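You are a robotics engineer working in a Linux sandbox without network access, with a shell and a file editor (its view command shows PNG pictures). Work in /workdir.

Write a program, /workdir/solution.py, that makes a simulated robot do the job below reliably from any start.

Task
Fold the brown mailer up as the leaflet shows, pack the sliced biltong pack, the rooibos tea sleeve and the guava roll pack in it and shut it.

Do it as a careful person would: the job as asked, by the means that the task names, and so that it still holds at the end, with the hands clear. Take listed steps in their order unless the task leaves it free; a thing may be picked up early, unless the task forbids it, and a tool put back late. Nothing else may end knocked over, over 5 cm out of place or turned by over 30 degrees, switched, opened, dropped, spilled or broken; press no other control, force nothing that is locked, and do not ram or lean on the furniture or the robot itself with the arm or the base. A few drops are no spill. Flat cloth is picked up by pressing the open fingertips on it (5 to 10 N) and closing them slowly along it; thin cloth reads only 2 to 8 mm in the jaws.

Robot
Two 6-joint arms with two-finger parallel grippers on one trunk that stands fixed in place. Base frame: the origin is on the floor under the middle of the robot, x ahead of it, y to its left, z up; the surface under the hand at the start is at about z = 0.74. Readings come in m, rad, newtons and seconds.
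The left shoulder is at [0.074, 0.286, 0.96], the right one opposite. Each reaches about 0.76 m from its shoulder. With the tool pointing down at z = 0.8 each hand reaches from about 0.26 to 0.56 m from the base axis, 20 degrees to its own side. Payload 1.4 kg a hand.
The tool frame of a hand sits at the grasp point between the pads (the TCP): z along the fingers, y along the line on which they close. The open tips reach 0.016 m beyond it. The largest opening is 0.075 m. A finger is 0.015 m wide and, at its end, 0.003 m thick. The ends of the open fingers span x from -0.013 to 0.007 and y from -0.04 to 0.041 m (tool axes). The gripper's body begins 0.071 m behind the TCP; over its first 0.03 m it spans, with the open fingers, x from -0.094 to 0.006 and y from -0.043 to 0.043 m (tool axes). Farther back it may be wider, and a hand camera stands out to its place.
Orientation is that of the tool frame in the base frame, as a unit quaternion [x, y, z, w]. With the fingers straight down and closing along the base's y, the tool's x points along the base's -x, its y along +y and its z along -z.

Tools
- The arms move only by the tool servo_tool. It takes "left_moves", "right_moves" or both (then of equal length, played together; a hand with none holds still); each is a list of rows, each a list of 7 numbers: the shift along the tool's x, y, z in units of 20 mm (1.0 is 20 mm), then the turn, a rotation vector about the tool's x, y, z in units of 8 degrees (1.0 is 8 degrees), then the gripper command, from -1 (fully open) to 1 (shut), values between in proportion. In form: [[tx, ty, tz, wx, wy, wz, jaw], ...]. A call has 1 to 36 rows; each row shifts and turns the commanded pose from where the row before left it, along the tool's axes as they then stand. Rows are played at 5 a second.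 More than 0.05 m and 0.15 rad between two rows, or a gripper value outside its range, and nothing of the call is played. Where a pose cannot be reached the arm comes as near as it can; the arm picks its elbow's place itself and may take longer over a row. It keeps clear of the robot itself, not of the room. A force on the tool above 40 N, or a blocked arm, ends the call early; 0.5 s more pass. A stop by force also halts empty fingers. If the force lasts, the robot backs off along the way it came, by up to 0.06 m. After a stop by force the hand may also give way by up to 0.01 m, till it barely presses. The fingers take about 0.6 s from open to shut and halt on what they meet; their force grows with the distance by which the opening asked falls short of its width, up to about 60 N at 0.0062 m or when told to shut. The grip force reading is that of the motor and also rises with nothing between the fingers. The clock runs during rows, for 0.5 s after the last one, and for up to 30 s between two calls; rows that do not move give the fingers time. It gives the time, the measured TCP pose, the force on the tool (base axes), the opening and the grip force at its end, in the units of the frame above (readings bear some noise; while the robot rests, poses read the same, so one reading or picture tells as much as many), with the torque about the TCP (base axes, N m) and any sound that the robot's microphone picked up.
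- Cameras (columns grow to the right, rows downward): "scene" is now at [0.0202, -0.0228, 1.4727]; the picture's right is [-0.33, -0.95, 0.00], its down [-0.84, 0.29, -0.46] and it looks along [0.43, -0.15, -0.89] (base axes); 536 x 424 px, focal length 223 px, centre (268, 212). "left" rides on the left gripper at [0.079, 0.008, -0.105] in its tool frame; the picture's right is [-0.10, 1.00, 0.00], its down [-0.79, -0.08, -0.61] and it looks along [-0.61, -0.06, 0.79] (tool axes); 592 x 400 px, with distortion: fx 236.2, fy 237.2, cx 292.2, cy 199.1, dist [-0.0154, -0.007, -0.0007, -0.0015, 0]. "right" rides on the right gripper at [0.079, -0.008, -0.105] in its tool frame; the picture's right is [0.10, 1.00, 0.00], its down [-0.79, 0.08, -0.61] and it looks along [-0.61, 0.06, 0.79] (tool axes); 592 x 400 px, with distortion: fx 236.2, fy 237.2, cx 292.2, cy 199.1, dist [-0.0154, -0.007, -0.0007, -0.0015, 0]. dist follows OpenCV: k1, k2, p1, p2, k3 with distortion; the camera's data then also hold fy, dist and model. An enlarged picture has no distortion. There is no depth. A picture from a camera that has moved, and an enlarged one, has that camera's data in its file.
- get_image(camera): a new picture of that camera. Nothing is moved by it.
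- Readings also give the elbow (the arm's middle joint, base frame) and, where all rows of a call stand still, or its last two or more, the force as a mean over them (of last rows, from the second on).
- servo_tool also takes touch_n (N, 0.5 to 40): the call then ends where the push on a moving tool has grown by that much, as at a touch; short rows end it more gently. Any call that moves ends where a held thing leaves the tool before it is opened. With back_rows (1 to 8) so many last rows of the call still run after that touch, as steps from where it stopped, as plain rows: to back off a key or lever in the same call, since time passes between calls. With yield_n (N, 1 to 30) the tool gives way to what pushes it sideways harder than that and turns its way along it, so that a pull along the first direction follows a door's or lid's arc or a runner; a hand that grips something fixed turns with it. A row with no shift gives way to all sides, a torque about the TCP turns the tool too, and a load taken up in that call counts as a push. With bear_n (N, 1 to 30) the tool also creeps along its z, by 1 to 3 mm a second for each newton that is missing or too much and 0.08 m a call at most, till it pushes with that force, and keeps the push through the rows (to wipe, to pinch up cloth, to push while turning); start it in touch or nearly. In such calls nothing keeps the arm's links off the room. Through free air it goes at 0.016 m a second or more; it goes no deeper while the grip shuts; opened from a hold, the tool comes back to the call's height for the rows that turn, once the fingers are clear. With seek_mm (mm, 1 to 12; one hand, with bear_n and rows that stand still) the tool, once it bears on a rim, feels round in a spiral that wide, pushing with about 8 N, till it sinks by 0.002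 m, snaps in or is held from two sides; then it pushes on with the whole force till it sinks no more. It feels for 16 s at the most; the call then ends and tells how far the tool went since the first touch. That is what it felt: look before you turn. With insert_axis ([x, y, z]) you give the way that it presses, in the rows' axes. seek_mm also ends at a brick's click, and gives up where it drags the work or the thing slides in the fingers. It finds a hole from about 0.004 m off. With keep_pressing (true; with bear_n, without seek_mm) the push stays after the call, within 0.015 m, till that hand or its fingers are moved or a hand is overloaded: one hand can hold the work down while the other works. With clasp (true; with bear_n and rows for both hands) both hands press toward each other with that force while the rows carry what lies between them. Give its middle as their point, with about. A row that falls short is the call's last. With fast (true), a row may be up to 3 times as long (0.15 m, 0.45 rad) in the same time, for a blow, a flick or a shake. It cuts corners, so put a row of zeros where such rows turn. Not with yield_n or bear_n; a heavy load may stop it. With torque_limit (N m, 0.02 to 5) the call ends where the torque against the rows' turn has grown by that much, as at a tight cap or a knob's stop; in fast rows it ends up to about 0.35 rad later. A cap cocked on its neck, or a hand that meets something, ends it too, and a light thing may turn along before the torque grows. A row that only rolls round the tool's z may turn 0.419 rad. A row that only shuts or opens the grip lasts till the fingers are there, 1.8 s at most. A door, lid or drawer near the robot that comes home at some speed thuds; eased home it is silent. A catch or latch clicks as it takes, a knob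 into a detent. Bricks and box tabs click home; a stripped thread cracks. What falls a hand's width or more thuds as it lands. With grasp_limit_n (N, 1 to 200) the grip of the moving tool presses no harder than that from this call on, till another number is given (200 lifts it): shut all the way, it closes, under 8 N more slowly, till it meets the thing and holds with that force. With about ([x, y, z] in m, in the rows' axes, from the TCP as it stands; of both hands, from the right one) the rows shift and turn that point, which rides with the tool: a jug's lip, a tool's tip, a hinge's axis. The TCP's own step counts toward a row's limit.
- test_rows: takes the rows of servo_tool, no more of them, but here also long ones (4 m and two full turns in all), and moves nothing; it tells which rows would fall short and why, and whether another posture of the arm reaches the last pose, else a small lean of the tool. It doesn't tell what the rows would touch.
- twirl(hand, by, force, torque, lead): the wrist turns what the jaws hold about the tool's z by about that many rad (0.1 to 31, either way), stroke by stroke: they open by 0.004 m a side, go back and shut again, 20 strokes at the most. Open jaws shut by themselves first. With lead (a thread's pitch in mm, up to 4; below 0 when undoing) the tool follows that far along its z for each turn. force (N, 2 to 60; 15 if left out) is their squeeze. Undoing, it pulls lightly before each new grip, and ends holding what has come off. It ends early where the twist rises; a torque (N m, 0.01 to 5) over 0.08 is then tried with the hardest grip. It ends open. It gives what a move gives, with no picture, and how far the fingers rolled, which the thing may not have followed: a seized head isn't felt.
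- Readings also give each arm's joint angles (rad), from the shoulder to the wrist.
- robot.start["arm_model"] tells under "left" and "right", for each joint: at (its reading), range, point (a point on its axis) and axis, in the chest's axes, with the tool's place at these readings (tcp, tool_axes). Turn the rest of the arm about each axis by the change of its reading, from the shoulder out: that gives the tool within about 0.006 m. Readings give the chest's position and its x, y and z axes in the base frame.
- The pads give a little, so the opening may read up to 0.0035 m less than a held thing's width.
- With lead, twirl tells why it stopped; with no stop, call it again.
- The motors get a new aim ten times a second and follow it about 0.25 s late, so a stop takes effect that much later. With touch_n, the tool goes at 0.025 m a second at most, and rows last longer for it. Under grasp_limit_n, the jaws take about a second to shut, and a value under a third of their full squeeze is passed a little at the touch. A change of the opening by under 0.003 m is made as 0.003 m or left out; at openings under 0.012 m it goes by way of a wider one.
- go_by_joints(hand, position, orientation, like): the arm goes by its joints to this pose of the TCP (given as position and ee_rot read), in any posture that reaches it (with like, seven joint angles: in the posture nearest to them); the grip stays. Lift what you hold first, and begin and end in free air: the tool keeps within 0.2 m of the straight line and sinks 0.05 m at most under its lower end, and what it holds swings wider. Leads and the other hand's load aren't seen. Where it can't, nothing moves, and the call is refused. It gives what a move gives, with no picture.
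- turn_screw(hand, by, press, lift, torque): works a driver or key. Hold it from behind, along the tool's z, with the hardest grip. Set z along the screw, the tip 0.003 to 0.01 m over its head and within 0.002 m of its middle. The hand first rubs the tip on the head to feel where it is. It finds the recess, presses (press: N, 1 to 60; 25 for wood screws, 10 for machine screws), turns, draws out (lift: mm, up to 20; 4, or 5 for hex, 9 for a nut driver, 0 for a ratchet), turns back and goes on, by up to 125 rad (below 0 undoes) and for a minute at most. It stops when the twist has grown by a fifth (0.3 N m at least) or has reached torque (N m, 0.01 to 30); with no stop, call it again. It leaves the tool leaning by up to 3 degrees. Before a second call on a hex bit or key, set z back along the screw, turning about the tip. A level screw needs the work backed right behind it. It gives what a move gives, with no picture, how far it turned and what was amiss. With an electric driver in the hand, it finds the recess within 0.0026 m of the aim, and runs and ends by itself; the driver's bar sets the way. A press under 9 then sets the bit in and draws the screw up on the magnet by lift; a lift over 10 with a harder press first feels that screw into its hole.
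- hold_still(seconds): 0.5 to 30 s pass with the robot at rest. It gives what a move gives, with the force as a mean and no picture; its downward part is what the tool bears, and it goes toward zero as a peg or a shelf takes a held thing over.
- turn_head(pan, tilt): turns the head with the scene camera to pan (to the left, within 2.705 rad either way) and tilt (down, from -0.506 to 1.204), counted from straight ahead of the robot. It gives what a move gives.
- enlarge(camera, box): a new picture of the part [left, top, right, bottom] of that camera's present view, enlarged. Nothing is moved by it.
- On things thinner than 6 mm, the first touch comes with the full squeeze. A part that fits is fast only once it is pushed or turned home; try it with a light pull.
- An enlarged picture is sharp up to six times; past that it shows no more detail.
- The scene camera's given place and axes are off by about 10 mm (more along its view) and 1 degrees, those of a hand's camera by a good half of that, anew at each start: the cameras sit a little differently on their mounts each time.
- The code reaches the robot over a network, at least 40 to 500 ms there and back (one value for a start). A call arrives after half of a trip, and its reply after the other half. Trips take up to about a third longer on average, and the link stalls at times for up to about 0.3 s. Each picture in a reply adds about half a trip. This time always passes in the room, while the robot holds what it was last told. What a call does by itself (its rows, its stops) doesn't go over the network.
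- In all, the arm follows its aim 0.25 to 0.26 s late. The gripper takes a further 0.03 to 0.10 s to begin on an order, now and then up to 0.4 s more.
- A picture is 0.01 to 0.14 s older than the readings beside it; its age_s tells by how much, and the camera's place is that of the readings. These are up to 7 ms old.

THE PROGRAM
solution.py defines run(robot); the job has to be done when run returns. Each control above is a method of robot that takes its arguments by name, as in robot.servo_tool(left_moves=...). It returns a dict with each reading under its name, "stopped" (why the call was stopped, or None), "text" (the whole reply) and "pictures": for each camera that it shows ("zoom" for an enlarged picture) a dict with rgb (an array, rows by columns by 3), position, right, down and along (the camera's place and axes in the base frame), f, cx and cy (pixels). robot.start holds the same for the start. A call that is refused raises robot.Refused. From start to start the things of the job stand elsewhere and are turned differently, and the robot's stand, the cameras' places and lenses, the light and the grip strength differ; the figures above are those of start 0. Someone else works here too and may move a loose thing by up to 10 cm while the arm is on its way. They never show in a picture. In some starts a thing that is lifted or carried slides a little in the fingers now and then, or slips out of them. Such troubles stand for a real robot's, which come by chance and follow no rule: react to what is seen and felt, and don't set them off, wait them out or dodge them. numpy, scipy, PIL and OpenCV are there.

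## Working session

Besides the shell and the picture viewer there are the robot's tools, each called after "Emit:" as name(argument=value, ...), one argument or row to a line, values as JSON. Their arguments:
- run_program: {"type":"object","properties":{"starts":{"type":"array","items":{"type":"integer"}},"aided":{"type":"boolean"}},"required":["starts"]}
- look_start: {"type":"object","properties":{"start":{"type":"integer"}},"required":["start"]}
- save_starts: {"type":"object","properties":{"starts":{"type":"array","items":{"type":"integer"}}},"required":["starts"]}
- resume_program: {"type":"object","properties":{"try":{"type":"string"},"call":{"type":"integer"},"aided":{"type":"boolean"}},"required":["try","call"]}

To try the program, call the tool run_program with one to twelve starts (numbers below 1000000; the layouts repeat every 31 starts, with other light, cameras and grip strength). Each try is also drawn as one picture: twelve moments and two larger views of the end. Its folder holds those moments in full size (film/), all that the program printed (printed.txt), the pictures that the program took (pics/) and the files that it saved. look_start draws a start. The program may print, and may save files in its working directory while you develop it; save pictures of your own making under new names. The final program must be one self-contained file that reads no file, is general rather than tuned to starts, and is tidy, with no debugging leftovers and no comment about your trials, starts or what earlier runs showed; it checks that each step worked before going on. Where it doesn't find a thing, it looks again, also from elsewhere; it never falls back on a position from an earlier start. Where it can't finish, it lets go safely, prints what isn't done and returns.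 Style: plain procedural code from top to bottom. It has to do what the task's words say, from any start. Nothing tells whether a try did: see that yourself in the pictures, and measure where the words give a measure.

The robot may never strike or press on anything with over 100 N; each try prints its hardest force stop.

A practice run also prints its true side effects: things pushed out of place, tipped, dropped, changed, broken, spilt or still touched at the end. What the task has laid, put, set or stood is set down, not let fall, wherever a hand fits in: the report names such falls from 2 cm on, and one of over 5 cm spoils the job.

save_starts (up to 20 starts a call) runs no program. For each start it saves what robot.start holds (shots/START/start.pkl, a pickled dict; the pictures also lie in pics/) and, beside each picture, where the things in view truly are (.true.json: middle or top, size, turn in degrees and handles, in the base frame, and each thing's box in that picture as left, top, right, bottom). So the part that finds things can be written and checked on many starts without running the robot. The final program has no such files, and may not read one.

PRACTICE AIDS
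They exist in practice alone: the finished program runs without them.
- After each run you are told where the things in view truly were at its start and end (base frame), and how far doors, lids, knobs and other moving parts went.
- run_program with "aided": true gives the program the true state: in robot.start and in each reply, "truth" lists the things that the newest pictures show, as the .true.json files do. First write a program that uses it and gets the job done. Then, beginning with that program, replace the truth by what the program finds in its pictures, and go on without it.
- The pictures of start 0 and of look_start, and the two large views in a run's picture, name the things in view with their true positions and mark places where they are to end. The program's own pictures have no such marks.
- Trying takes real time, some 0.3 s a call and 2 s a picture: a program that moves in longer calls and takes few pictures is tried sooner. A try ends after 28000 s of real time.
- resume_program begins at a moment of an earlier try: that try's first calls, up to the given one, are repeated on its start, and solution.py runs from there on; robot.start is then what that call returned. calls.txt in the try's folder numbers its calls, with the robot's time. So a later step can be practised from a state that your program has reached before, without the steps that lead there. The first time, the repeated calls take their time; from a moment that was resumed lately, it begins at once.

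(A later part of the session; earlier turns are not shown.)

```bash
cd /workdir; cat src/e_fold.py
```

```text
# ---------------------------------------------------------------- poses at the box

def shaped(angles):
    """The panels' frames in the box's frame, with some creases at other angles than they now are."""
    return panel_frames({**the_box(), 'x': 0, 'y': 0, 'yaw': 0, **angles})


def at_box(point, lean=(0, 0), width=0.0, finger=0, push=(0, 0, 0), camera=270):
    """A waypoint in the box's frame.  With the usual camera bearing, finger is -1 on the right and 1 on the left."""
    return aim(point, lean, camera, width, finger, push, box_frame(the_box()))


def outward(hand):
    return 90 - 90 * SIDE[hand]


def inward(hand):
    return 90 + 90 * SIDE[hand]


def reaching(y):
    """How far a hand leans forward to reach so far back on the blank."""
    return np.interp(the_box()['x'] + y, (405, 495, 560), (0, 14, 32))


def holding(hand, x, y, push):
    """Shut fingers pressing the card down."""
    return at_box((x, y, THICK), (-22 * SIDE[hand], np.interp(the_box()['x'] + y, (440, 500, 560), (2, 8, 22))), push=push)


def settle(hand, waypoint):
    """Go to a waypoint and, if the hand comes to rest off it, aim beyond it; gives what was aimed at."""
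    aimed = waypoint
    move({hand: [aimed]}, 100)
    for _ in range(2):
        miss = change_of(hand_pose(hand), waypoint[0])
        if not 3 < np.linalg.norm(miss[:3]) < 15:
            break
        D('   settle', miss)
        aimed = (nudged(aimed[0], 0.7 * miss),) + aimed[1:]
        move({hand: [aimed]}, 100)
    return aimed


def holds_card(hand, layers=1):
    return abs(read_width(hand) - layers * THICK + 0.3) < 1.4


def pinch(hand, ready):
    move({hand: [eased(settle(hand, ready), width=0)]}, 100, grasp_limit_n=200); T('pinched', [hand])
    return holds_card(hand)


def grip(hand, pose_now, depth=55):
    """Come along the fingers to the pose that pose_now gives and shut them hard on the card."""
    def attempt():
        ready = pose_now()
        go_to({hand: eased(ready, depth)}, 100)
        move({hand: [eased(ready, depth)]}, 100)
        if pinch(hand, ready):
            return True
        let_go(hand, depth=depth)
        look(hand)
    insist(attempt, f'the {hand} hand could not grip the mailer')


def still_holding(hand):
    if not holds_card(hand):
        raise GiveUp(f'the mailer has slipped from the {hand} hand')


def let_go(hand, width=36, depth=55):
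    move({hand: [eased(here(hand), width=width)] * 2 + [eased(here(hand), depth, width=width)]}, 100)


# ---------------------------------------------------------------- starting the creases

def pad_on_edge(hand, crease, panel, point, angle, gap, push):
    """The pad of the open hand's outer finger at the end of a panel; the push is along the panel, off it and down."""
    s = SIDE[hand]
    frame = shaped({crease: angle})[panel]
    tip = apply(frame, (s * (point[0] + gap), point[1], -THICK / 2))
    force = -s * push[0] * frame[:3, 0] + push[1] * frame[:3, 2] - vec(0, 0, push[2])
    return at_box(tip, (-9 * s, reaching(point[1])), 45, -s, force)


def lift_edge(hand, crease, panel, point, resists, press, top):
    """Raise a flat panel by the friction of a pad pressed against its end; tells whether the pad kept its hold."""
    s, other = SIDE[hand], OTHER[hand]

    def pad(angle, gap, *push):
        return pad_on_edge(hand, crease, panel, point, angle, gap, push or (0, 0, 0))
    held = holding(other, -45 * s, point[1], (s * press / 2, 0, -12))
    go_to({other: held, hand: pad(0, 8)}, 90)
    move({other: [eased(held, up=8), eased(held, up=2), held],
          hand: [eased(pad(0, 9), up=12), eased(pad(0, 9), up=5), pad(0, 9, 0, 0, 6)]}, 100)
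    T('down', [hand])
    felt_top(hand, 0, -s); felt_top(other, THICK)
    move({hand: [pad(0, -3, press, 0, 7.5), pad(0, -3, press + 1, 0, 5), pad(0, -3, press, 0, 0)]}, 20)
    T('pressed', [hand])
    move({hand: [pad(angle, -3, press, resists * min(1, angle / 10), 0) for angle in np.linspace(0, top, 7)[1:]]}, 35)
    T('lifted', [hand])
    held_on = s * miss_at_box(hand)[0] > -8
    move({hand: [pad(top, 0), pad(0.8 * top, 18)]}, 80)
    return held_on


def miss_at_box(hand):
    """How far a hand is from where it was sent, in the box's axes."""
    return (hand_pose(hand) - here(hand)[0])[:3, 3] @ box_frame(the_box())[:3, :3]


def felt_top(hand, height, finger=0):
    """Update the belief from a fingertip that rests on something of known height."""
    def tip(mean):
        return apply(true_pose(hand, read_joints(hand), mean), (0, finger * read_width(hand) / 2, 16))[2]
    mean, spread = job['mean'], job['spread']
    slopes = np.array([(tip(mean + 0.01 * e) - tip(mean)) * 100 for e in np.eye(len(mean))])
    D('   felt', hand, round(tip(mean) - height, 1), 'sd', round(np.sqrt(slopes @ spread @ slopes), 1))
    spread = spread + np.diag(np.isin(np.arange(len(mean)), PART[hand].start + 8) * 2.0 ** 2)
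    gain = spread @ slopes / (slopes @ spread @ slopes + 1)
    job['mean'] = mean + gain * (height - tip(mean))
    job['spread'] = spread - np.outer(gain, slopes @ spread)


def behind_edge(hand, panel, point, angles, gap=0.0, force=0.0):
    """Shut fingertips under the end of a raised panel or, once that is steep, against its outer face."""
    s = SIDE[hand]
    frame = shaped(angles)[panel]
    slope = 90 + np.degrees(np.arctan2(-frame[0, 0], s * frame[2, 0]))
    steep = max(slope, 55)
    tip = (apply(frame, (s * point[0], point[1], -THICK / 2))
           - np.interp(slope, (15, 90), (9, 15)) * vec(s * cos(steep), 0, sin(steep))
           + (3 + gap) * vec(s * sin(steep), 0, -cos(steep)))
    tip[2] = max(tip[2], 2.5)
    lean = np.interp(slope, (20, 90, 170), (32, 20, 10))
    forward_lean = max(reaching(point[1]), np.interp(slope, (20, 60), (0, 22)) if the_box()['back'] > 45 else 0)
    return at_box(tip, (-s * lean, forward_lean), push=force * (frame[:3, 2] - vec(s * max(0, cos(slope)), 0, 0)))


def crease_back_ear(hand):
    """Lay a back ear over onto its wall, so that it stands up when let go; tells whether it does."""
    ear = hand + ' back ear'

    def behind(angle, gap=0.0, force=0.0):
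        return behind_edge(hand, ear, (157, 90), {ear: angle}, gap, force)
    if the_box()[ear] > 30:
        go_to({hand: eased(behind(the_box()[ear], 12), 15)}, 80)
    elif lift_edge(hand, ear, ear, (157, 90), 1.5, 4.6, 60):
        T('let go')
        expect({ear: 17}, 7)
        look(hand)
    else:
        look(hand)
        return False
    start = the_box()[ear]
    ready = behind(start, 12)
    move({hand: [eased(ready, 15), eased(ready, 5)]}, 100)
    move({hand: [ready] + [behind(angle, 0, min(2, (angle - start) / 10)) for angle in np.linspace(start, 178, 10)]
          + [behind(178, 0, 3)]}, 70)
    move({hand: [behind(angle) for angle in (165, 135, 105)] + [eased(behind(85, 10), up=25)]}, 150); T(ear)
    expect({ear: 90}, 8)
    look(hand, instead=[{ear: 15}, {ear: 50}])
    return the_box()[ear] > 72


def start_side(hand):
    """Bend a side's end up a little, so that a finger gets under it later; tells whether that has worked."""
    lifted = lift_edge(hand, hand + ' top', hand + ' inner', (253.6, 0), 1.9, 5.5, 60); T('side')
    if lifted:
        expect({hand + ' top': 12}, 5)
        expect({hand + ' inner': 3}, 2)
    look(hand)
    return lifted


# ---------------------------------------------------------------- the front wall

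def on_back_ear(hand, angle, slant, width=0.0, moment=0.0, down=0.0):
    """A firm grip on a back ear with the wall at some angle; the fingers lean by that angle less the slant."""
    lean = angle - slant
    spot = apply(shaped({'back': angle})['back'], (SIDE[hand] * 100, 61.5 + 38, 29))
    frame, width, push = at_box(spot + 12 * vec(0, sin(lean), -cos(lean)), (0, lean), width, push=(0, 0, -down))
    push[3:] = box_frame(the_box())[:3, 0] * (moment + down * (spot[1] - 61.5) / 1000)
    return frame, width, push


def turn_back_wall(hand, slant, end, down=(0, 0)):
    start = the_box()['back']
    move({hand: [on_back_ear(hand, start + (end - start) * part, slant, 0, min(0.3, part), np.interp(part, (0, 1), down))
                 for part in np.linspace(0, 1, 6)[1:]]}, 60); T('turned', HANDS); SH(-70)
    still_holding(hand)
    expect({'back': end}, 2)


def behind_front(angle, gap=0.0, force=0.0):
    """The right hand's shut fingertips under the front wall's edge or, once that is steep, against its outer face."""
    frame = shaped({'front': angle})['front']
    steep = max(angle, 58)
    tip = (apply(frame, (25, -133, -THICK / 2)) - np.interp(angle, (15, 90), (11, 15)) * vec(0, -cos(steep), sin(steep))
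           + (3 + gap) * vec(0, -sin(steep), -cos(steep)))
    return at_box(tip, (-22, np.interp(angle, (30, 90, 170), (30, 10, 0))), camera=outward('right'),
                  push=force * (frame[:3, 2] + vec(0, max(0, cos(angle)), 0)))


def tip_blank():
    """Bend the back wall a little, so that the lid's weight lifts the blank's front edge, and move the blank back."""
    held = at_box((0, 25, THICK), (-20, 25), push=(0, 0, -14))
    go_to({'right': held}, 100)
    move({'right': [eased(held, up=15), eased(held, up=2), held]}, 100)
    slant = the_box()['back'] - 8
    grip('left', lambda: on_back_ear('left', the_box()['back'], slant, 36))
    turn_back_wall('left', slant, 46)
    move({'left': [on_back_ear('left', 20, slant)] * 2, 'right': [held, eased(held, 60)]}, 80); T('back', HANDS)
    expect({'x': 455, 'y': 30, 'yaw': -90, 'back': 20}, 3)
    move({'left': [on_back_ear('left', 20, slant)]}, 80); T('carried', ['left']); SH(-20)
    still_holding('left')
    let_go('left'); T('rest'); SH(-20)


def start_front_wall():
    """With one hand under the front edge, press the floor down with the other; tells whether the wall has risen."""
    def under(y, force=0.0):
        return at_box((25, y, 11), (-22, np.interp(y, (-140, -116), (22, 32))), camera=outward('right'), push=(0, force, 0))
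    tip_blank()
    held = holding('left', -25, -15, (0, -2, -14))
    go_to({'right': under(-140), 'left': held}, 90)
    move({'right': [eased(under(-140), up=15), under(-140), under(-116)]}, 100); T('under', ['right']); SH(-20)
    move({'left': [eased(holding('left', -25, -10, (0, 0, 0)), up=32), eased(held, up=2), held],
          'right': [under(-116), under(-116, 2), under(-116, 3)]}, 60); T('held', HANDS); SH(-20)
    move({'right': [behind_front(angle, 0, 4) for angle in np.linspace(35, 85, 5)]
          + [behind_front(60), behind_front(35, 5)]}, 70); T('stage 1', HANDS); SH(-20)
    expect({'front': 34, 'back': 13}, 5)
    may_have_slid(8, 2)
    look(instead=[{'front': 0}])
    if the_box()['front'] < 20:
        stand_back()
    return the_box()['front'] >= 20


def crease_front_wall():
    """Press the front wall down over the floor and keep it there a while; tells whether it stands up when let go."""
    start = the_box()['front'] + 6
    held = holding('left', -25, 42, (0, -2, -14))
    move({'left': [eased(here('left'), up=10), eased(held, up=10), held]}, 100)
    if start > 50:
        move({'right': [eased(behind_front(start, 12), up=25), behind_front(start, 12)]}, 100)
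    move({'right': [behind_front(angle, 0, min(4.3, (angle - start) / 10)) for angle in np.linspace(start, 150, 9)]
          + [behind_front(152, 0, 8), at_box((25, -13, 31), (-22, 0), push=(0, 4, -20), camera=outward('right'))]}, 60); T('stage 2', HANDS); SH(-20)
    for _ in range(2):
        call('hold_still', seconds=30)
    move({'right': [behind_front(angle) for angle in (150, 130, 105)] + [eased(behind_front(80, 10), up=25)]}, 120); T('front'); SH(-20)
    expect({'front': 96}, 7)
    expect({hand + ' front ear': -45 for hand in HANDS}, 10)
    look('right', instead=[{'front': angle, 'left front ear': 0, 'right front ear': 0} for angle in (35, 60)])
    return the_box()['front'] > 78


def on_front_wall(hand, angle, width=0.0, down=0.0):
    """A firm grip on the front wall."""
    s = SIDE[hand]
    return at_box((s * 45, -61.5 - 34 * cos(angle), 34 * sin(angle)), (-32 * s, 90 - angle), width,
                  push=(0, 0, -down), camera=outward(hand))


def round_front_ear(hand, angle, gap=0.0, force=0.0):
    """The open hand's far finger on the outer face of a front ear."""
    s, ear = SIDE[hand], hand + ' front ear'
    frame = shaped({ear: angle})[ear]
    tip = apply(frame, (s * 142, -85, -THICK / 2 - gap - np.interp(angle, (0, 90, 170), (8, 4, 0))))
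    return at_box(tip, (-32 * s, 0), 70, s, force * frame[:3, 2], inward(hand))


def take_front_wall(hand):
    grip(hand, lambda: on_front_wall(hand, the_box()['front'], 36), 60)
    move({hand: [on_front_wall(hand, 91, down=12)]}, 60)
    expect({'front': 90}, 2)


def crease_front_ear(hand):
    """While the other hand holds the front wall, swing its ear round; tells whether the two were pinched together."""
    s, ear = SIDE[hand], hand + ' front ear'
    start = the_box()[ear]
    ready = round_front_ear(hand, start, 18)
    go_to({hand: ready}, 100)
    move({hand: [eased(ready, up=70), ready]}, 100)
    move({hand: [round_front_ear(hand, angle, 0, 1.7) for angle in np.linspace(start, 165, 10)]}, 70); T('swept', HANDS); SH(-90, 50)
    move({hand: [at_box((s * 59, y, 25), (-32 * s, 0), width, camera=inward(hand))
                 for y, width in ((-66, 36), (-58, 14), (-58, 0), (-58, 0), (-58, 0))]}, 70, grasp_limit_n=200); T('nipped', HANDS); SH(-90, 50)
    folded = 1.6 * THICK < read_width(hand) < 4.5 * THICK
    move({hand: [round_front_ear(hand, angle, 4) for angle in (165, 145, 125, 100, 75)]
          + [eased(round_front_ear(hand, 70, 8), up=70)]}, 120); T(ear)
    expect(*(({ear: 94}, 6) if folded else ({ear: -45}, 20)))
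    look(hand)
    return folded


def fold_front_ears():
    """Crease both front ears, then draw the box toward the robot; the left hand is left holding the front wall."""
    take_front_wall('right')
    move({'left': [eased(here('left'), 90)]}, 150)
    insist(lambda: crease_front_ear('left'), 'the left front ear could not be folded')
    take_front_wall('left')
    let_go('right', depth=70)
    look()
    insist(lambda: crease_front_ear('right'), 'the right front ear could not be folded')
    expect({'x': 350, 'y': 0, 'yaw': -90}, 3)
    move({'right': [own_side('right', 380, 230, 130)]}, 250, by_joints=True)
    move({'left': [on_front_wall('left', 91), on_front_wall('left', 91), on_front_wall('left', 91, down=8)]}, 100); T('carried')
    still_holding('left')
    look('right')


# ---------------------------------------------------------------- the back wall and the sides

def raise_back_wall():
    """Turn the back wall upright hand over hand by its ears; the left hand is left holding it and the box."""
    start = the_box()['back']
    grip('right', lambda: on_back_ear('right', the_box()['back'], start, 36))
    turn_back_wall('right', start, 49, (0, 6))
    let_go('left', depth=70); T('left off')
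    look('left')
    grip('left', lambda: on_back_ear('left', the_box()['back'], 53, 36))
    let_go('right')
    turn_back_wall('left', 53, 90, (6, 3))
    expect({'x': 395, 'y': 0, 'yaw': -90}, 3)
    move({'right': [own_side('right', 330, 230, 130)]}, 250, by_joints=True)
    move({'left': [on_back_ear('left', 90, 53, 0, 0.2)] * 2 + [on_back_ear('left', 90, 53, 0, 0.3, 12)]}, 80); T('carried')
    still_holding('left')
    expect({'lid': -5}, 4)
    look('right')


def side_angles(hand, outer, top, inner):
    return {hand + ' outer': outer, hand + ' top': top, hand + ' inner': inner}


def on_side(hand, outer, bend, width=0.0, force=0.0, gap=0.0):
    """The leading finger on the outer face of a side's inner wall, with the side raised and its end bent over.

    The hand leans so far that its other finger gets behind the outer wall and brings that along.
    """
    s = SIDE[hand]
    frame = shaped(side_angles(hand, outer, bend * 0.65, bend * 0.35))[hand + ' inner']
    tip = apply(frame, (s * 228, -4, -THICK / 2 - gap - np.interp(outer + bend, (70, 100, 180), (7, 4, 0))))
    lean = np.interp(outer + bend, (70, 110, 160, 180, 220, 245), (30, 40, 40, 32, 12, 0))
    return aim((0, 0, 0), (0, 22), 270, width, s, force * turn(0, -s * lean, 0) @ frame[:3, 2],
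               box_frame(the_box()) @ pose(tip, turn(0, s * lean, 0)))


def astride(hand, height, width, down=0):
    """One finger on either face of a rolled side; low down, the palm bears on the side's top."""
    return at_box((SIDE[hand] * 99.7, 2, height), (0, 29), width, push=(0, 0, -down))


def raise_side(hand):
    """Get behind a side, wherever it has come to rest, and bring its outer wall nearly upright."""
    outer, top, inner = (the_box()[key] for key in side_angles(hand, 0, 0, 0))

    def behind(angle, gap=0.0, force=0.0):
        return behind_edge(hand, hand + ' inner', (253.6 - 3 * force, 0),
                           side_angles(hand, angle, top + 14 * force, inner + 8 * force), gap, force)
    if outer < 25:
        bend = 42
        way = [behind(outer, 12), behind(outer), behind(outer + 1, 0, 0.6)]
        way += [behind(angle, 0, 1.2) for angle in (6, 14, 22) if angle > outer + 2]
    else:
        bend = top + inner
        way = [on_side(hand, outer, bend, np.interp(outer, (22, 78), (0, 74)), gap=12)]
    go_to({hand: eased(way[0], 15)}, 100 if outer < 25 else 150)
    move({hand: [eased(way[0], 15), eased(way[0], 5)]}, 100)
    way += [on_side(hand, angle, bend, width, 1.3) for angle, width in ((36, 24), (50, 50), (64, 74), (78, 74)) if angle > outer]
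    move({hand: way + [on_side(hand, 90, bend, 74, 2)]}, 70); T('raised', [hand])
    return bend


def seat_side(hand):
    """Squeeze a rolled side together and work its tabs into the floor; tells whether they have clicked home."""
    move({hand: [astride(hand, 13, 0)] * 7}, 60, grasp_limit_n=50); T('squeezed', [hand])
    for _ in range(5 if holds_card(hand, 3.1) else 0):
        move({hand: [astride(hand, 13, 14)] * 4}, 60)
        move({hand: [astride(hand, 13, 0)] * 7}, 60, grasp_limit_n=14)
        move({hand: [astride(hand, 6, 0, 8), astride(hand, 6, 0, 20), astride(hand, 6, 0, 20)]}, 30); T('slid', [hand])
        if job['clicks'] > 1:
            break
    return job['clicks'] > 0


def roll(hand):
    """Roll a side over its ears and lock it; tells whether that has worked, and then the hand goes on holding it."""
    job['clicks'] = 0
    start = raise_side(hand)
    way = [on_side(hand, 90, bend, width, 3.2) for bend, width in
           ((52, 74), (70, 72), (90, 66), (110, 58), (130, 48), (145, 41), (158, 38)) if bend > start]
    down = move({hand: way + [at_box((SIDE[hand] * 93, 2, 13), (0, 29), 38)]}, 70, again=False); T('rolled', HANDS)
    if down and miss_at_box(hand)[2] < 12 and seat_side(hand):
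        move({hand: [astride(hand, 8, 0, 8)]}, 60)
        expect(side_angles(hand, 90, 85, 95), 1)
        return True
    move({hand: [eased(here(hand), width=60)] * 2 + [eased(astride(hand, 150, 74))]
          + [at_box((SIDE[hand] * 240, -20, 150), width=74)]}, 80); T('backed off')
    expect(side_angles(hand, 50, 48, 48), 8)
    look(hand, instead=[side_angles(hand, *angles) for angles in ((0, 12, 3), (12, 25, 12), (30, 30, 15), (45, 25, 15))])
    return False


def fold_sides():
    """Roll and lock both sides, and press their tops level."""
    insist(lambda: roll('right'), 'the right side could not be locked')
    let_go('left'); T('left off', HANDS)
    expect({'lid': -3}, 4)
    look('left')
    insist(lambda: roll('left'), 'the left side could not be locked')
    move({hand: [astride(hand, 12, 0), astride(hand, 12, 24), astride(hand, 12, 24)] for hand in HANDS}, 60)

    def on_top(hand, height, width=0, down=0):
        return at_box((SIDE[hand] * 97.5, -12, height), (0, 20), width, push=(0, 0, -down))
    move({hand: [on_top(hand, 95, 24), on_top(hand, 92), on_top(hand, 92), on_top(hand, 78), on_top(hand, 76, 0, 17)]
          for hand in HANDS}, 80, grasp_limit_n=200); T('tops', HANDS)
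    move({hand: [on_top(hand, 78), on_top(hand, 110), at_box((SIDE[hand] * 270, -40, 130))] for hand in HANDS}, 100); T('free', HANDS)
    expect({name: 90 for name in CREASES if name not in ('lid', 'flap', 'left wing', 'right wing')}, 0.5)
    look(*HANDS, instead=[side_angles(hand, 50, 48, 48) for hand in HANDS])
    if min(the_box()[hand + ' outer'] for hand in HANDS) < 80:
        raise GiveUp('a side has sprung open')
```

```bash
cd /workdir; cat src/f_pack.py src/g_lid.py; cat dev/harness.py
```

```text
# ---------------------------------------------------------------- packing

def holds(hand, name):
    return abs(read_width(hand) - PACKS[name][1] + 1) < 5


def take_pack(hand, name):
    """Grip a pack by its long sides and lift it; tells whether that has worked."""
    ready = grasp_at(hand, job['spots'][name])
    move({hand: [eased(ready, up=30), ready]}, 60)
    if (hand_pose(hand) - ready[0])[2, 3] > 9:
        return False
    job['held'] = hand, name
    move({hand: [eased(settle(hand, ready), width=0)] * 8}, 60, grasp_limit_n=15); T('gripped', [hand]); PK()
    return holds(hand, name) and carry(hand, name, [eased(ready, up=30, width=0)], 60)


def carry(hand, name, way, speed, **options):
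    return move({hand: way}, speed, again=False, **options) and holds(hand, name)


def in_box(hand, x, z, width=0.0, down=0.0):
    """A hand with a pack over the box, x out from its middle; it leans to the front to keep the wrist off the lid."""
    frame = box_frame(the_box()) @ pose((SIDE[hand] * x, 9, 0), turn(10, 0, 0))
    return on_pack(frame, outward(hand), z, width, down)


def lay_in(hand, name, height):
    """Carry the held pack over the side of the box and set it down at that height; tells whether it got there."""
    if not carry(hand, name, [in_box(hand, 290, 38)], 150, by_joints=True):
        return False
    look()
    if not carry(hand, name, [in_box(hand, x, z) for x, z in ((210, 38), (200, 102), (0, 102), (0, height + 18))], 80):
        return False
    T('over', [hand]); PK()
    move({hand: [in_box(hand, 0, height + 7, down=4)] * 2 + [in_box(hand, 0, height + 6)]}, 40); T('down', [hand]); PK()
    if miss_at_box(hand)[2] > 18:
        return False
    loose = PACKS[name][1] + 8
    move({hand: [in_box(hand, 0, height + 6, loose)] * 4 + [in_box(hand, 0, 105, loose)]}, 80); T('out', [hand]); PK()
    job['held'] = None
    return True


def put_back():
    """Set a pack that is still in a hand down where it was taken from."""
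    if job['held'] and holds(*job['held']):
        hand, name = job['held']
        resting = grasp_at(hand, job['spots'][name], 0, 3)
        go_to({hand: resting}, 110)
        move({hand: [eased(resting, up=20), resting]}, 60)
        move({hand: [eased(resting, width=75)] * 3 + [eased(resting, 55, width=75)]}, 60)
    job['held'] = None


def lies_in_box(hand, name, height):
    """Whether the hand, from over the box, sees a pack on top of what was there."""
    move({hand: [above(here(hand), 110), in_box(hand, 0, 110, 62)]}, 100)
    length, width, thickness = PACKS[name]
    top = apply(box_frame(the_box()), [(x * length, y * width + 5, height + thickness)
                                       for x in np.linspace(-0.4, 0.4, 17) for y in np.linspace(-0.4, 0.4, 9)])
    share = np.nanmean(seen(keep(photo(hand), 'in'), OWN_COLOUR[name], top))
    D('  in box', name[:7], round(share, 2))
    move({hand: [in_box(hand, 290, 120, 75)]}, 150)
    return share > 0.35


def pack_one(name, height):
    """Lay a pack in the box, on what reaches up to that height; tells whether it lies there."""
    put_aside([name], 170)
    hand = look_down(name, grasp_at)
    if not (take_pack(hand, name) and lay_in(hand, name, height)):
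        put_back()
        move({hand: [eased(here(hand), width=75)] * 3 + [above(eased(here(hand), width=75), 60)]}, 60)
        if seen_on_table([name]):
            return False
    return lies_in_box(hand, name, height)


def pack():
    height = THICK
    for name in PACKS:
        insist(lambda: pack_one(name, height), f'the {name} could not be packed')
        del job['spots'][name]
        height += PACKS[name][2]


# ---------------------------------------------------------------- the lid

def on_flap(hand, lid, flap, width=0.0, down=0.0):
    """A firm grip on the end of the tuck flap, the hand lying in the flap's plane; down pushes along the lid."""
    s = SIDE[hand]
    frames = shaped({'lid': lid, 'flap': flap})
    axes = frames['flap'][:3, :3] @ turn(-90, 0, 0) @ turn(0, 53 * s, 0) @ turn(0, 0, outward(hand) + 180) @ FLIP
    tool = pose(apply(frames['flap'], (s * 36, 296, 0)), axes) @ pose((0, 0, -16))
    box = box_frame(the_box())
    return box @ tool, float(width), np.r_[-down * box[:3, :3] @ frames['lid'][:3, 1], 0, 0, 0]


def twisting(waypoint, moment, shear=(0, 0, 0)):
    """A waypoint that also pushes with a moment about the box's X and a force in the box's axes."""
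    axes = box_frame(the_box())[:3, :3]
    return waypoint[0], waypoint[1], waypoint[2] + np.r_[axes @ vec(*shear), axes[:, 0] * moment]


def round_wing(hand, angle, gap=0.0, force=0.0):
    """Shut fingertips on the outer face of a lid's wing."""
    s, wing = SIDE[hand], hand + ' wing'
    frame = shaped({wing: angle})[wing]
    tip = apply(frame, (s * 140, 207, -THICK / 2 - gap - np.interp(angle, (0, 90, 170), (8, 7, 3))))
    return at_box(tip, (-32 * s, np.interp(angle, (0, 90), (5, 26))), push=force * frame[:3, 2], camera=outward(hand))


def beside_lid(hand):
    return at_box((SIDE[hand] * 190, -50, 220), (-40 * SIDE[hand], 10), 40, camera=outward(hand))


def take_flap(hand):
    """Grip the flap and hold the lid straight and upright by it."""
    def attempt():
        ready = on_flap(hand, the_box()['lid'], the_box()['flap'], 40)
        move({hand: [beside_lid(hand), eased(ready, 55)]}, 250, by_joints=True)
        if pinch(hand, ready):
            return True
        let_go(hand, 40, 60)
        look(hand)
    insist(attempt, f'the {hand} hand could not grip the flap')
    move({hand: [on_flap(hand, 0, 0, down=8)]}, 60)
    expect({'lid': 0, 'flap': 0}, 2)


def crease_wing(hand):
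    """While the other hand holds the lid, swing a wing round onto it; tells whether it stands square when let go."""
    wing = hand + ' wing'
    start = the_box()[wing]
    ready = round_wing(hand, start, 16)
    move({hand: [eased(beside_lid(hand), width=0), eased(ready, 70)]}, 250, by_joints=True)
    move({hand: [eased(ready, 70), ready]}, 100); SH(-60, 30, (0, 40, 170), 520)
    move({hand: [round_wing(hand, angle, 0, 2.8) for angle in np.linspace(start, 175, 11)] + [round_wing(hand, 180, 0, 4)]}, 70); T('swept', HANDS); SH(-90, 30, (0, 40, 170), 520)
    call('hold_still', seconds=3)
    move({hand: [round_wing(hand, angle, 4) for angle in (145, 125, 100, 75)] + [eased(round_wing(hand, 70, 8), 70)]}, 120)
    stand_square(OTHER[hand])
    expect({wing: 96}, 6); T(wing)
    look(hand, instead=[{wing: 0}, {wing: 45}])
    return the_box()[wing] > 70


def stand_square(hand):
    """Bring the lid forward and upright again, so that a box that has tipped back stands on its floor."""
    move({hand: [on_flap(hand, 10, 0, down=4), on_flap(hand, 0, 0, down=6)]}, 60); T('square', [hand])
    still_holding(hand)


def fold_wings():
    """Crease both wings of the lid; the left hand is left holding the flap."""
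    look()
    take_flap('right'); T('flap held', HANDS)
    insist(lambda: crease_wing('left'), 'the left wing could not be folded')
    take_flap('left'); T('flap held', HANDS); SH(-90, 30, (0, 40, 170), 520)
    let_go('right', 40, 60)
    insist(lambda: crease_wing('right'), 'the right wing could not be folded')


def bend_flap():
    """With the flap in the left hand, bend it forward, then bring the lid half way down."""
    def held(lid, flap, down, moment, shear):
        return twisting(on_flap('left', lid, flap, 0, down), moment, shear * vec(0, cos(lid), sin(lid)))
    weight = at_box((100, -42, 76), (-35, 0), push=(0, 0, -12), camera=outward('right'))
    move({'right': [eased(weight, 90)]}, 250, by_joints=True)
    move({'right': [eased(weight, up=20), eased(weight, up=3), weight]}, 80); T('weight', HANDS)
    move({'left': [held(-10, 15, 6, 0.15, 2.5), held(-20, 45, 6, 0.15, 3.5), held(-25, 75, 6, 0.15, 3.8), held(-27, 106, 6, 0.15, 3.8)]}, 60)
    T('bent', ['left']); SH(-170, 15, (0, 0, 150), 520)
    move({'left': [held(-14, 80, 6, 0.1, 1.5), held(0, 56, 6, 0, -0.5)]}, 100)
    move({'right': [eased(weight, up=15), eased(weight, 90)]}, 100)
    move({'left': [held(15, 48, 6, 0, -2), held(28, 40, 6, 0, -2.4), held(42, 30, 5, -0.1, -4)]}, 60)
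    T('forward', ['left']); SH(-170, 15, (0, 0, 150), 520)
    move({'left': [held(20, 52, 3, 0, 0), on_flap('left', 20, 52, 40), on_flap('left', 20, 52, 40)]}, 80)
    move({'left': [eased(here('left'), 80)]}, 100); T('off', ['left'])
    expect({'lid': 15, 'flap': 53}, 5)
    look(instead=[{'lid': 0, 'flap': 0}])
    if the_box()['flap'] < 25:
        raise GiveUp('the flap could not be folded')


def on_lid(lid, force=0.0):
    """The right hand's shut fingertips on the lid's outer face."""
    frame = shaped({'lid': lid})['lid']
    return at_box(apply(frame, (0, 134.4 + 92, -THICK / 2)), (-20, 10), push=force * frame[:3, 2], camera=outward('right'))


def over_corner(lid, flap, lever, push=(0, 0, 0)):
    """The right hand astride the crease between lid and flap, one fingertip on the flap and one on the lid."""
    frames = shaped({'lid': lid, 'flap': flap})
    reach = min(62, np.sqrt(72 ** 2 - (lever * sin(flap)) ** 2) - lever * cos(flap))
    front = apply(frames['flap'], (-35, 253.7 + lever, -THICK / 2))
    span = apply(frames['lid'], (-35, 253.7 - reach, -THICK / 2)) - front
    lean = max(np.interp(lid, (15, 40), (12, -5)), np.degrees(np.arctan2(span[2], span[1])))
    return twisting(aim((0, 0, 0), (-32, 0), outward('right'), np.linalg.norm(span), 1,
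                        frame=box_frame(the_box()) @ pose(front, turn(lean, 0, 0))), 0, push)


def behind_box(gap=0.0, force=0.0):
    """The left hand's shut fingertips as a stop behind the box."""
    return at_box((-38, 61.5 + THICK / 2 + 4 + gap, 45), (52, -16), push=(0, -force, 0), camera=outward('left'))


def rear_finger(waypoint, width, shift=(0, 0, 0), push=(0, 0, 0)):
    """The hand opened about its finger on the lid, and shifted in the box's axes."""
    frame = pose(box_frame(the_box())[:3, :3] @ vec(*shift)) @ waypoint[0] @ pose((0, (width - waypoint[1]) / 2, 0))
    return twisting((frame, float(width), NO_PUSH), 0, push)


def tuck_flap():
    """Bend the flap in behind the front wall while the lid comes most of the way down; tells whether it went in."""
    lid, flap = the_box()['lid'], the_box()['flap']
    half = max(lid + 3, 36)
    ready = over_corner(lid, flap, 46)
    move({'left': [beside_lid('left'), at_box((-170, 85, 80), (48, -5), camera=outward('left'))],
          'right': [eased(beside_lid('right'), up=40), eased(ready, up=55)]}, 250, by_joints=True); T('over', HANDS)
    move({'right': [eased(ready, up=55), eased(ready, up=8), over_corner((lid + half) / 2, (flap + 76) / 2, 46, (0, 0.5, -1.5)),
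                    over_corner(half, 76, 46, (0, 1.5, -1.5))]}, 50); T('half', HANDS); SH(-170, 15, (0, 0, 150), 520)
    move({'left': [eased(behind_box(12), 30), behind_box()]}, 100); T('stop', HANDS)
    move({'right': [over_corner(42, 96, 46, (0, 3, -2)), over_corner(46, 114, 45, (0, 3.5, -3))],
          'left': [behind_box(0, 1), behind_box(0, 1.5)]}, 30); T('pushed', HANDS); SH(-170, 15, (0, 0, 150), 520)
    move({'right': [over_corner(56, 114, 45, (0, 3.5, -4))]}, 30); T('edge', HANDS)
    low = over_corner(70, 110, 33, (0, 2, -6.5))
    move({'right': [over_corner(66, 112, 40, (0, 3, -6)), low]}, 30); T('in', HANDS); SH(-170, 15, (0, 0, 150), 520)
    move({'right': [rear_finger(low, 75, push=(0, -1, -5))] * 2, 'left': [behind_box()]}, 30); T('opened', HANDS); SH(-170, 15, (0, 0, 150), 520)
    move({'right': [rear_finger(low, 75, (0, -4, 5)), rear_finger(low, 75, (0, -10, 70))],
          'left': [behind_box(15), eased(behind_box(20), 60)]}, 60); T('off', HANDS); SH(-170, 15, (0, 0, 150), 520)
    move({hand: [eased(beside_lid(hand), up=40)] for hand in HANDS}, 250, by_joints=True)
    expect({'lid': 72, 'flap': 102}, 6)
    look(*HANDS, instead=[{'lid': lid, 'flap': flap} for lid, flap in ((20, 55), (42, 60), (60, 55))]); T('looked')
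    return the_box()['lid'] > 55 and the_box()['flap'] > 80


def press_lid():
    """Press the lid home; tells whether it stays down."""
    lid = the_box()['lid']
    move({'right': [eased(on_lid(lid), up=40)]}, 250, by_joints=True)
    move({'right': [eased(on_lid(lid), up=25), on_lid(lid), on_lid(90, 4), on_lid(90, 12)]}, 60); T('shut', HANDS)
    move({'right': [on_lid(90), eased(on_lid(90), up=60)]}, 60); T('free', HANDS)
    move({'right': [eased(beside_lid('right'), up=40)]}, 250, by_joints=True)
    call('hold_still', seconds=5)
    expect({'lid': 90, 'flap': 90}, 3)
    look(*HANDS, instead=[{'lid': 72, 'flap': 102}]); T('looked')
    return the_box()['lid'] > 84


def shut_lid():
    insist(tuck_flap, 'the flap could not be tucked in')
    insist(press_lid, 'the lid does not stay shut')


# ======== development harness
import builtins, pickle, os, sys
np.set_printoptions(precision=1, suppress=True, linewidth=220)
_log = open('log.txt', 'w')
def print(*a, **k): builtins.print(*a, file=_log, flush=True, **k)
D = print
_call, _observe, _move, _make_view = call, observe, move, make_view
TRACK = []
TN = {'front wall': 'front', 'back wall': 'back', 'lid': 'lid', 'tuck flap': 'flap'}
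for _h in HANDS: TN.update({f'{_h} {a}': f'{_h} {b}' for a, b in (('outer wall', 'outer'), ('wall top', 'top'), ('inner wall', 'inner'), ('front ear',) * 2, ('back ear',) * 2, ('lid wing', 'wing'))})
def true_box(things=None):
    T = {t['name']: t for t in (things or job.get('truth', []))}; box = job.setdefault('tbox', {k: 0. for k in BOX_KEYS}); m = T.get('brown mailer')
    for n, k in TN.items():
        if 'brown mailer ' + n in T: box[k] = T['brown mailer ' + n]['now']
    if m:
        box.update(x=m['centre'][0] * 1000, y=m['centre'][1] * 1000, yaw=m['yaw']); job['ttilt'] = (m['tilt'], round(m['centre'][2] * 1000 - 741))
        A = [(0, 0)]; B = [m['centre'][:2]]
        for n, k in TN.items():
            t = T.get('brown mailer ' + n)
            if t and 'pivot' in t and PANELS[k][0] == 'floor': A.append(PANELS[k][1]); B.append(t['pivot'][:2])
        if len(A) > 3:
            A = np.array(A) @ [1, 1j]; B = np.array(B) @ [1000, 1000j]; e = ((B - B.mean()) * (A - A.mean()).conj()).sum(); box['yaw'] = np.degrees(np.angle(e))
    return dict(box)
def call(name, **k):
    r = _call(name, **k); job['n'] = job.get('n', 0) + 1
    if 'truth' in r: job['truth'] = r['truth']; true_box()
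    if name == 'servo_tool':
        extra = [l for l in r['text'].split('\n') if l and not l.startswith(('left_', 'right_', 'clock', 'chest', 'head', 'stops so', 'stopped in')) and 'joints allow' not in l]
        if r['stopped'] or extra: print(f'  ![{job["n"]}]', r['stopped'], extra)
    return r
def move(ways, *a, **k):
    for h, w in ways.items():
        m = min(joints_for(h, p[0])[1] for p in w)
        if m < 1.5: print(f'  IK [{job.get("n",0)+1}]', h, round(m, 1), min((joints_for(h, p[0]) for p in w), key=lambda t: t[1])[0])
    ok = _move(ways, *a, **k)
    for h in ways: TRACK.append((job['n'], h, job[h]['q'], job[h]['aim'], job[h]['drag'], job[h]['sent'], job[h]['push'], read_joints(h), job['reply'][h + '_contact_force'], job['reply'][h + '_moment']))
    return ok
def overlay(view, camera, box, scale=1):
    im = cv2.resize(view['rgb'], None, fx=scale, fy=scale, interpolation=cv2.INTER_CUBIC)
    for u, v in view['edges'][0]: cv2.circle(im, (int((u + .5) * scale), int((v + .5) * scale)), 0, (0, 255, 0), -1)
    for u, v in silhouette(view, camera, box)[2]: cv2.circle(im, (int((u + .5) * scale), int((v + .5) * scale)), 0 if scale < 1.5 else 1, (255, 0, 0), -1)
    return im
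def observe(view, *a, **k):
    pickle.dump({'view': {n: view[n] for n in ('source', 'rgb', 'lens', 'given', 'q') if n in view}, 'mean': job['mean'], 'spread': job['spread'], 'tbox': dict(job.get('tbox', {}))}, open(f'obs{job["n"]:03d}.pkl', 'wb'))
    ok = _observe(view, *a, **k); c, b, hits, ch, sd = view['fit']
    print(f'  obs[{job["n"]}] {view["source"][0]} {"ok" if ok else "BAD"} {hits}/{len(view["edges"][0])} cam{ch[:6]} box{ch[6:9]}', ' '.join(f'{short(n)}={b[n]:.0f}' for n, s in zip(CREASES, sd[9:]) if s > 1.5))
    cv2.imwrite(f'obs{job["n"]:03d}.jpg', overlay(view, c, b)[..., ::-1])
    return ok
def short(n): return n if ' ' not in n else n[0].upper() + ''.join(w[0] for w in n.split()[1:])
def T(tag='', hands=()):
    b = true_box(); o = f'[{job.get("n")}] {tag} ({b["x"]:.0f},{b["y"]:.0f},{b["yaw"]:.1f})' + (f' tilt{job["ttilt"]}' if job.get('ttilt', (0, 0))[0] else '') + ' ' + ' '.join(f'{short(n)}={b[n]:.0f}' for n in CREASES if abs(b[n]) >= 1.5)
    F = np.linalg.inv(box_frame(b if b['x'] else the_box()))
    for h in hands:
        o += f' | {h[0]} tip{apply(F @ hand_pose(h), (0, 0, 16))} e{F[:3, :3] @ (hand_pose(h) - true_pose(h, job[h]["q"]))[:3, 3]} F{F[:3, :3] @ vec(*job["reply"][h + "_contact_force"])} w{read_width(h):.1f}'
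    print(o); return b
def use_truth(place=True, creases=True):
    b = true_box()
    if place: expect({k: b[k] for k in ('x', 'y')}, 0.4); expect({'yaw': b['yaw']}, 0.2)
    if creases: expect({k: b[k] for k in CREASES}, 0.2)
def checkpoint(tag=''):
    pickle.dump({k: v for k, v in job.items() if k not in ('robot', 'reply')}, open(f'state{job["n"]:03d}.pkl', 'wb')); print(f'== checkpoint {job["n"]} {tag} t={job["reply"]["clock"]:.0f}')
def begin(robot):
    job.clear(); job.update(robot=robot, reply=robot.start, n=0, astray=set(), clicks=0)
    if 'STATE' in globals():
        import base64; job.update(pickle.loads(base64.b64decode(STATE)))
        if 'left_position' not in robot.start: job['reply'] = robot.hold_still(seconds=0.5); job['n'] += 1
        return True
    job['truth'] = robot.start.get('truth', []); first_belief()
    for h in HANDS: take_over(h)
    return False
def zoom(point=None, half=70):
    b = the_box(); c = job['scene']; p = vec(b['x'], b['y'], 40) if point is None else apply(box_frame(b), point)
    (u, v), _ = project(c, c['given'], p); hh = half * 424 / 536; u = np.clip(u, half, 536 - half); v = np.clip(v, hh, 424 - hh)
    return call('enlarge', camera='scene', box=[int(u - half), int(v - hh), int(u + half), int(v + hh)])['pictures']['zoom']
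def SH(*a, **k): pass
def stepwise():
    """play every multi-waypoint move one waypoint at a time, with a report"""
    global move
    whole = move
    def move(ways, *a, **k):
        n = max(map(len, ways.values())); ok = True
        if n < 4 or k.get('grasp_limit_n'): return whole(ways, *a, **k)
        for i in range(n):
            ok = whole({h: [w[min(i, len(w) - 1)]] for h, w in ways.items()}, *a, **k); T(f'.{i}', list(ways))
            if not ok: break
        return ok
def keep(view, tag):
    pickle.dump({'view': {n: view[n] for n in ('source', 'rgb', 'lens', 'given', 'q') if n in view}, 'mean': job['mean'], 'truth': job.get('truth')}, open(f'{tag}{job["n"]:03d}.pkl', 'wb')); return view
def ERR(tag=''):
    b, t = the_box(), true_box(); print(f'  ERR {tag}', vec(*[wrap(b[k] - t[k]) for k in ('x', 'y', 'yaw')]), ' '.join(f'{short(n)}:{b[n]:.0f}/{t[n]:.0f}' for n in CREASES if abs(b[n] - t[n]) > 4))
def PK():
    F = np.linalg.inv(box_frame(true_box()))
    print('     ', ' '.join(f"{t['name'][:3]}{apply(F, room_point(t['centre']))} {wrap(t['yaw'] - true_box()['yaw'], 180):.0f}/{t.get('tilt', 0):.0f}" for t in job.get('truth', []) if t['name'] in PACKS))

_ERR = ERR
def ERR(tag=''):
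    _ERR(tag); b, t = the_box(), true_box()
    if job.get('truth') and globals().get('STRICT', 1) and any(abs(b[n] - t[n]) > 25 for n in CREASES): raise GiveUp('dev: belief is off')
```

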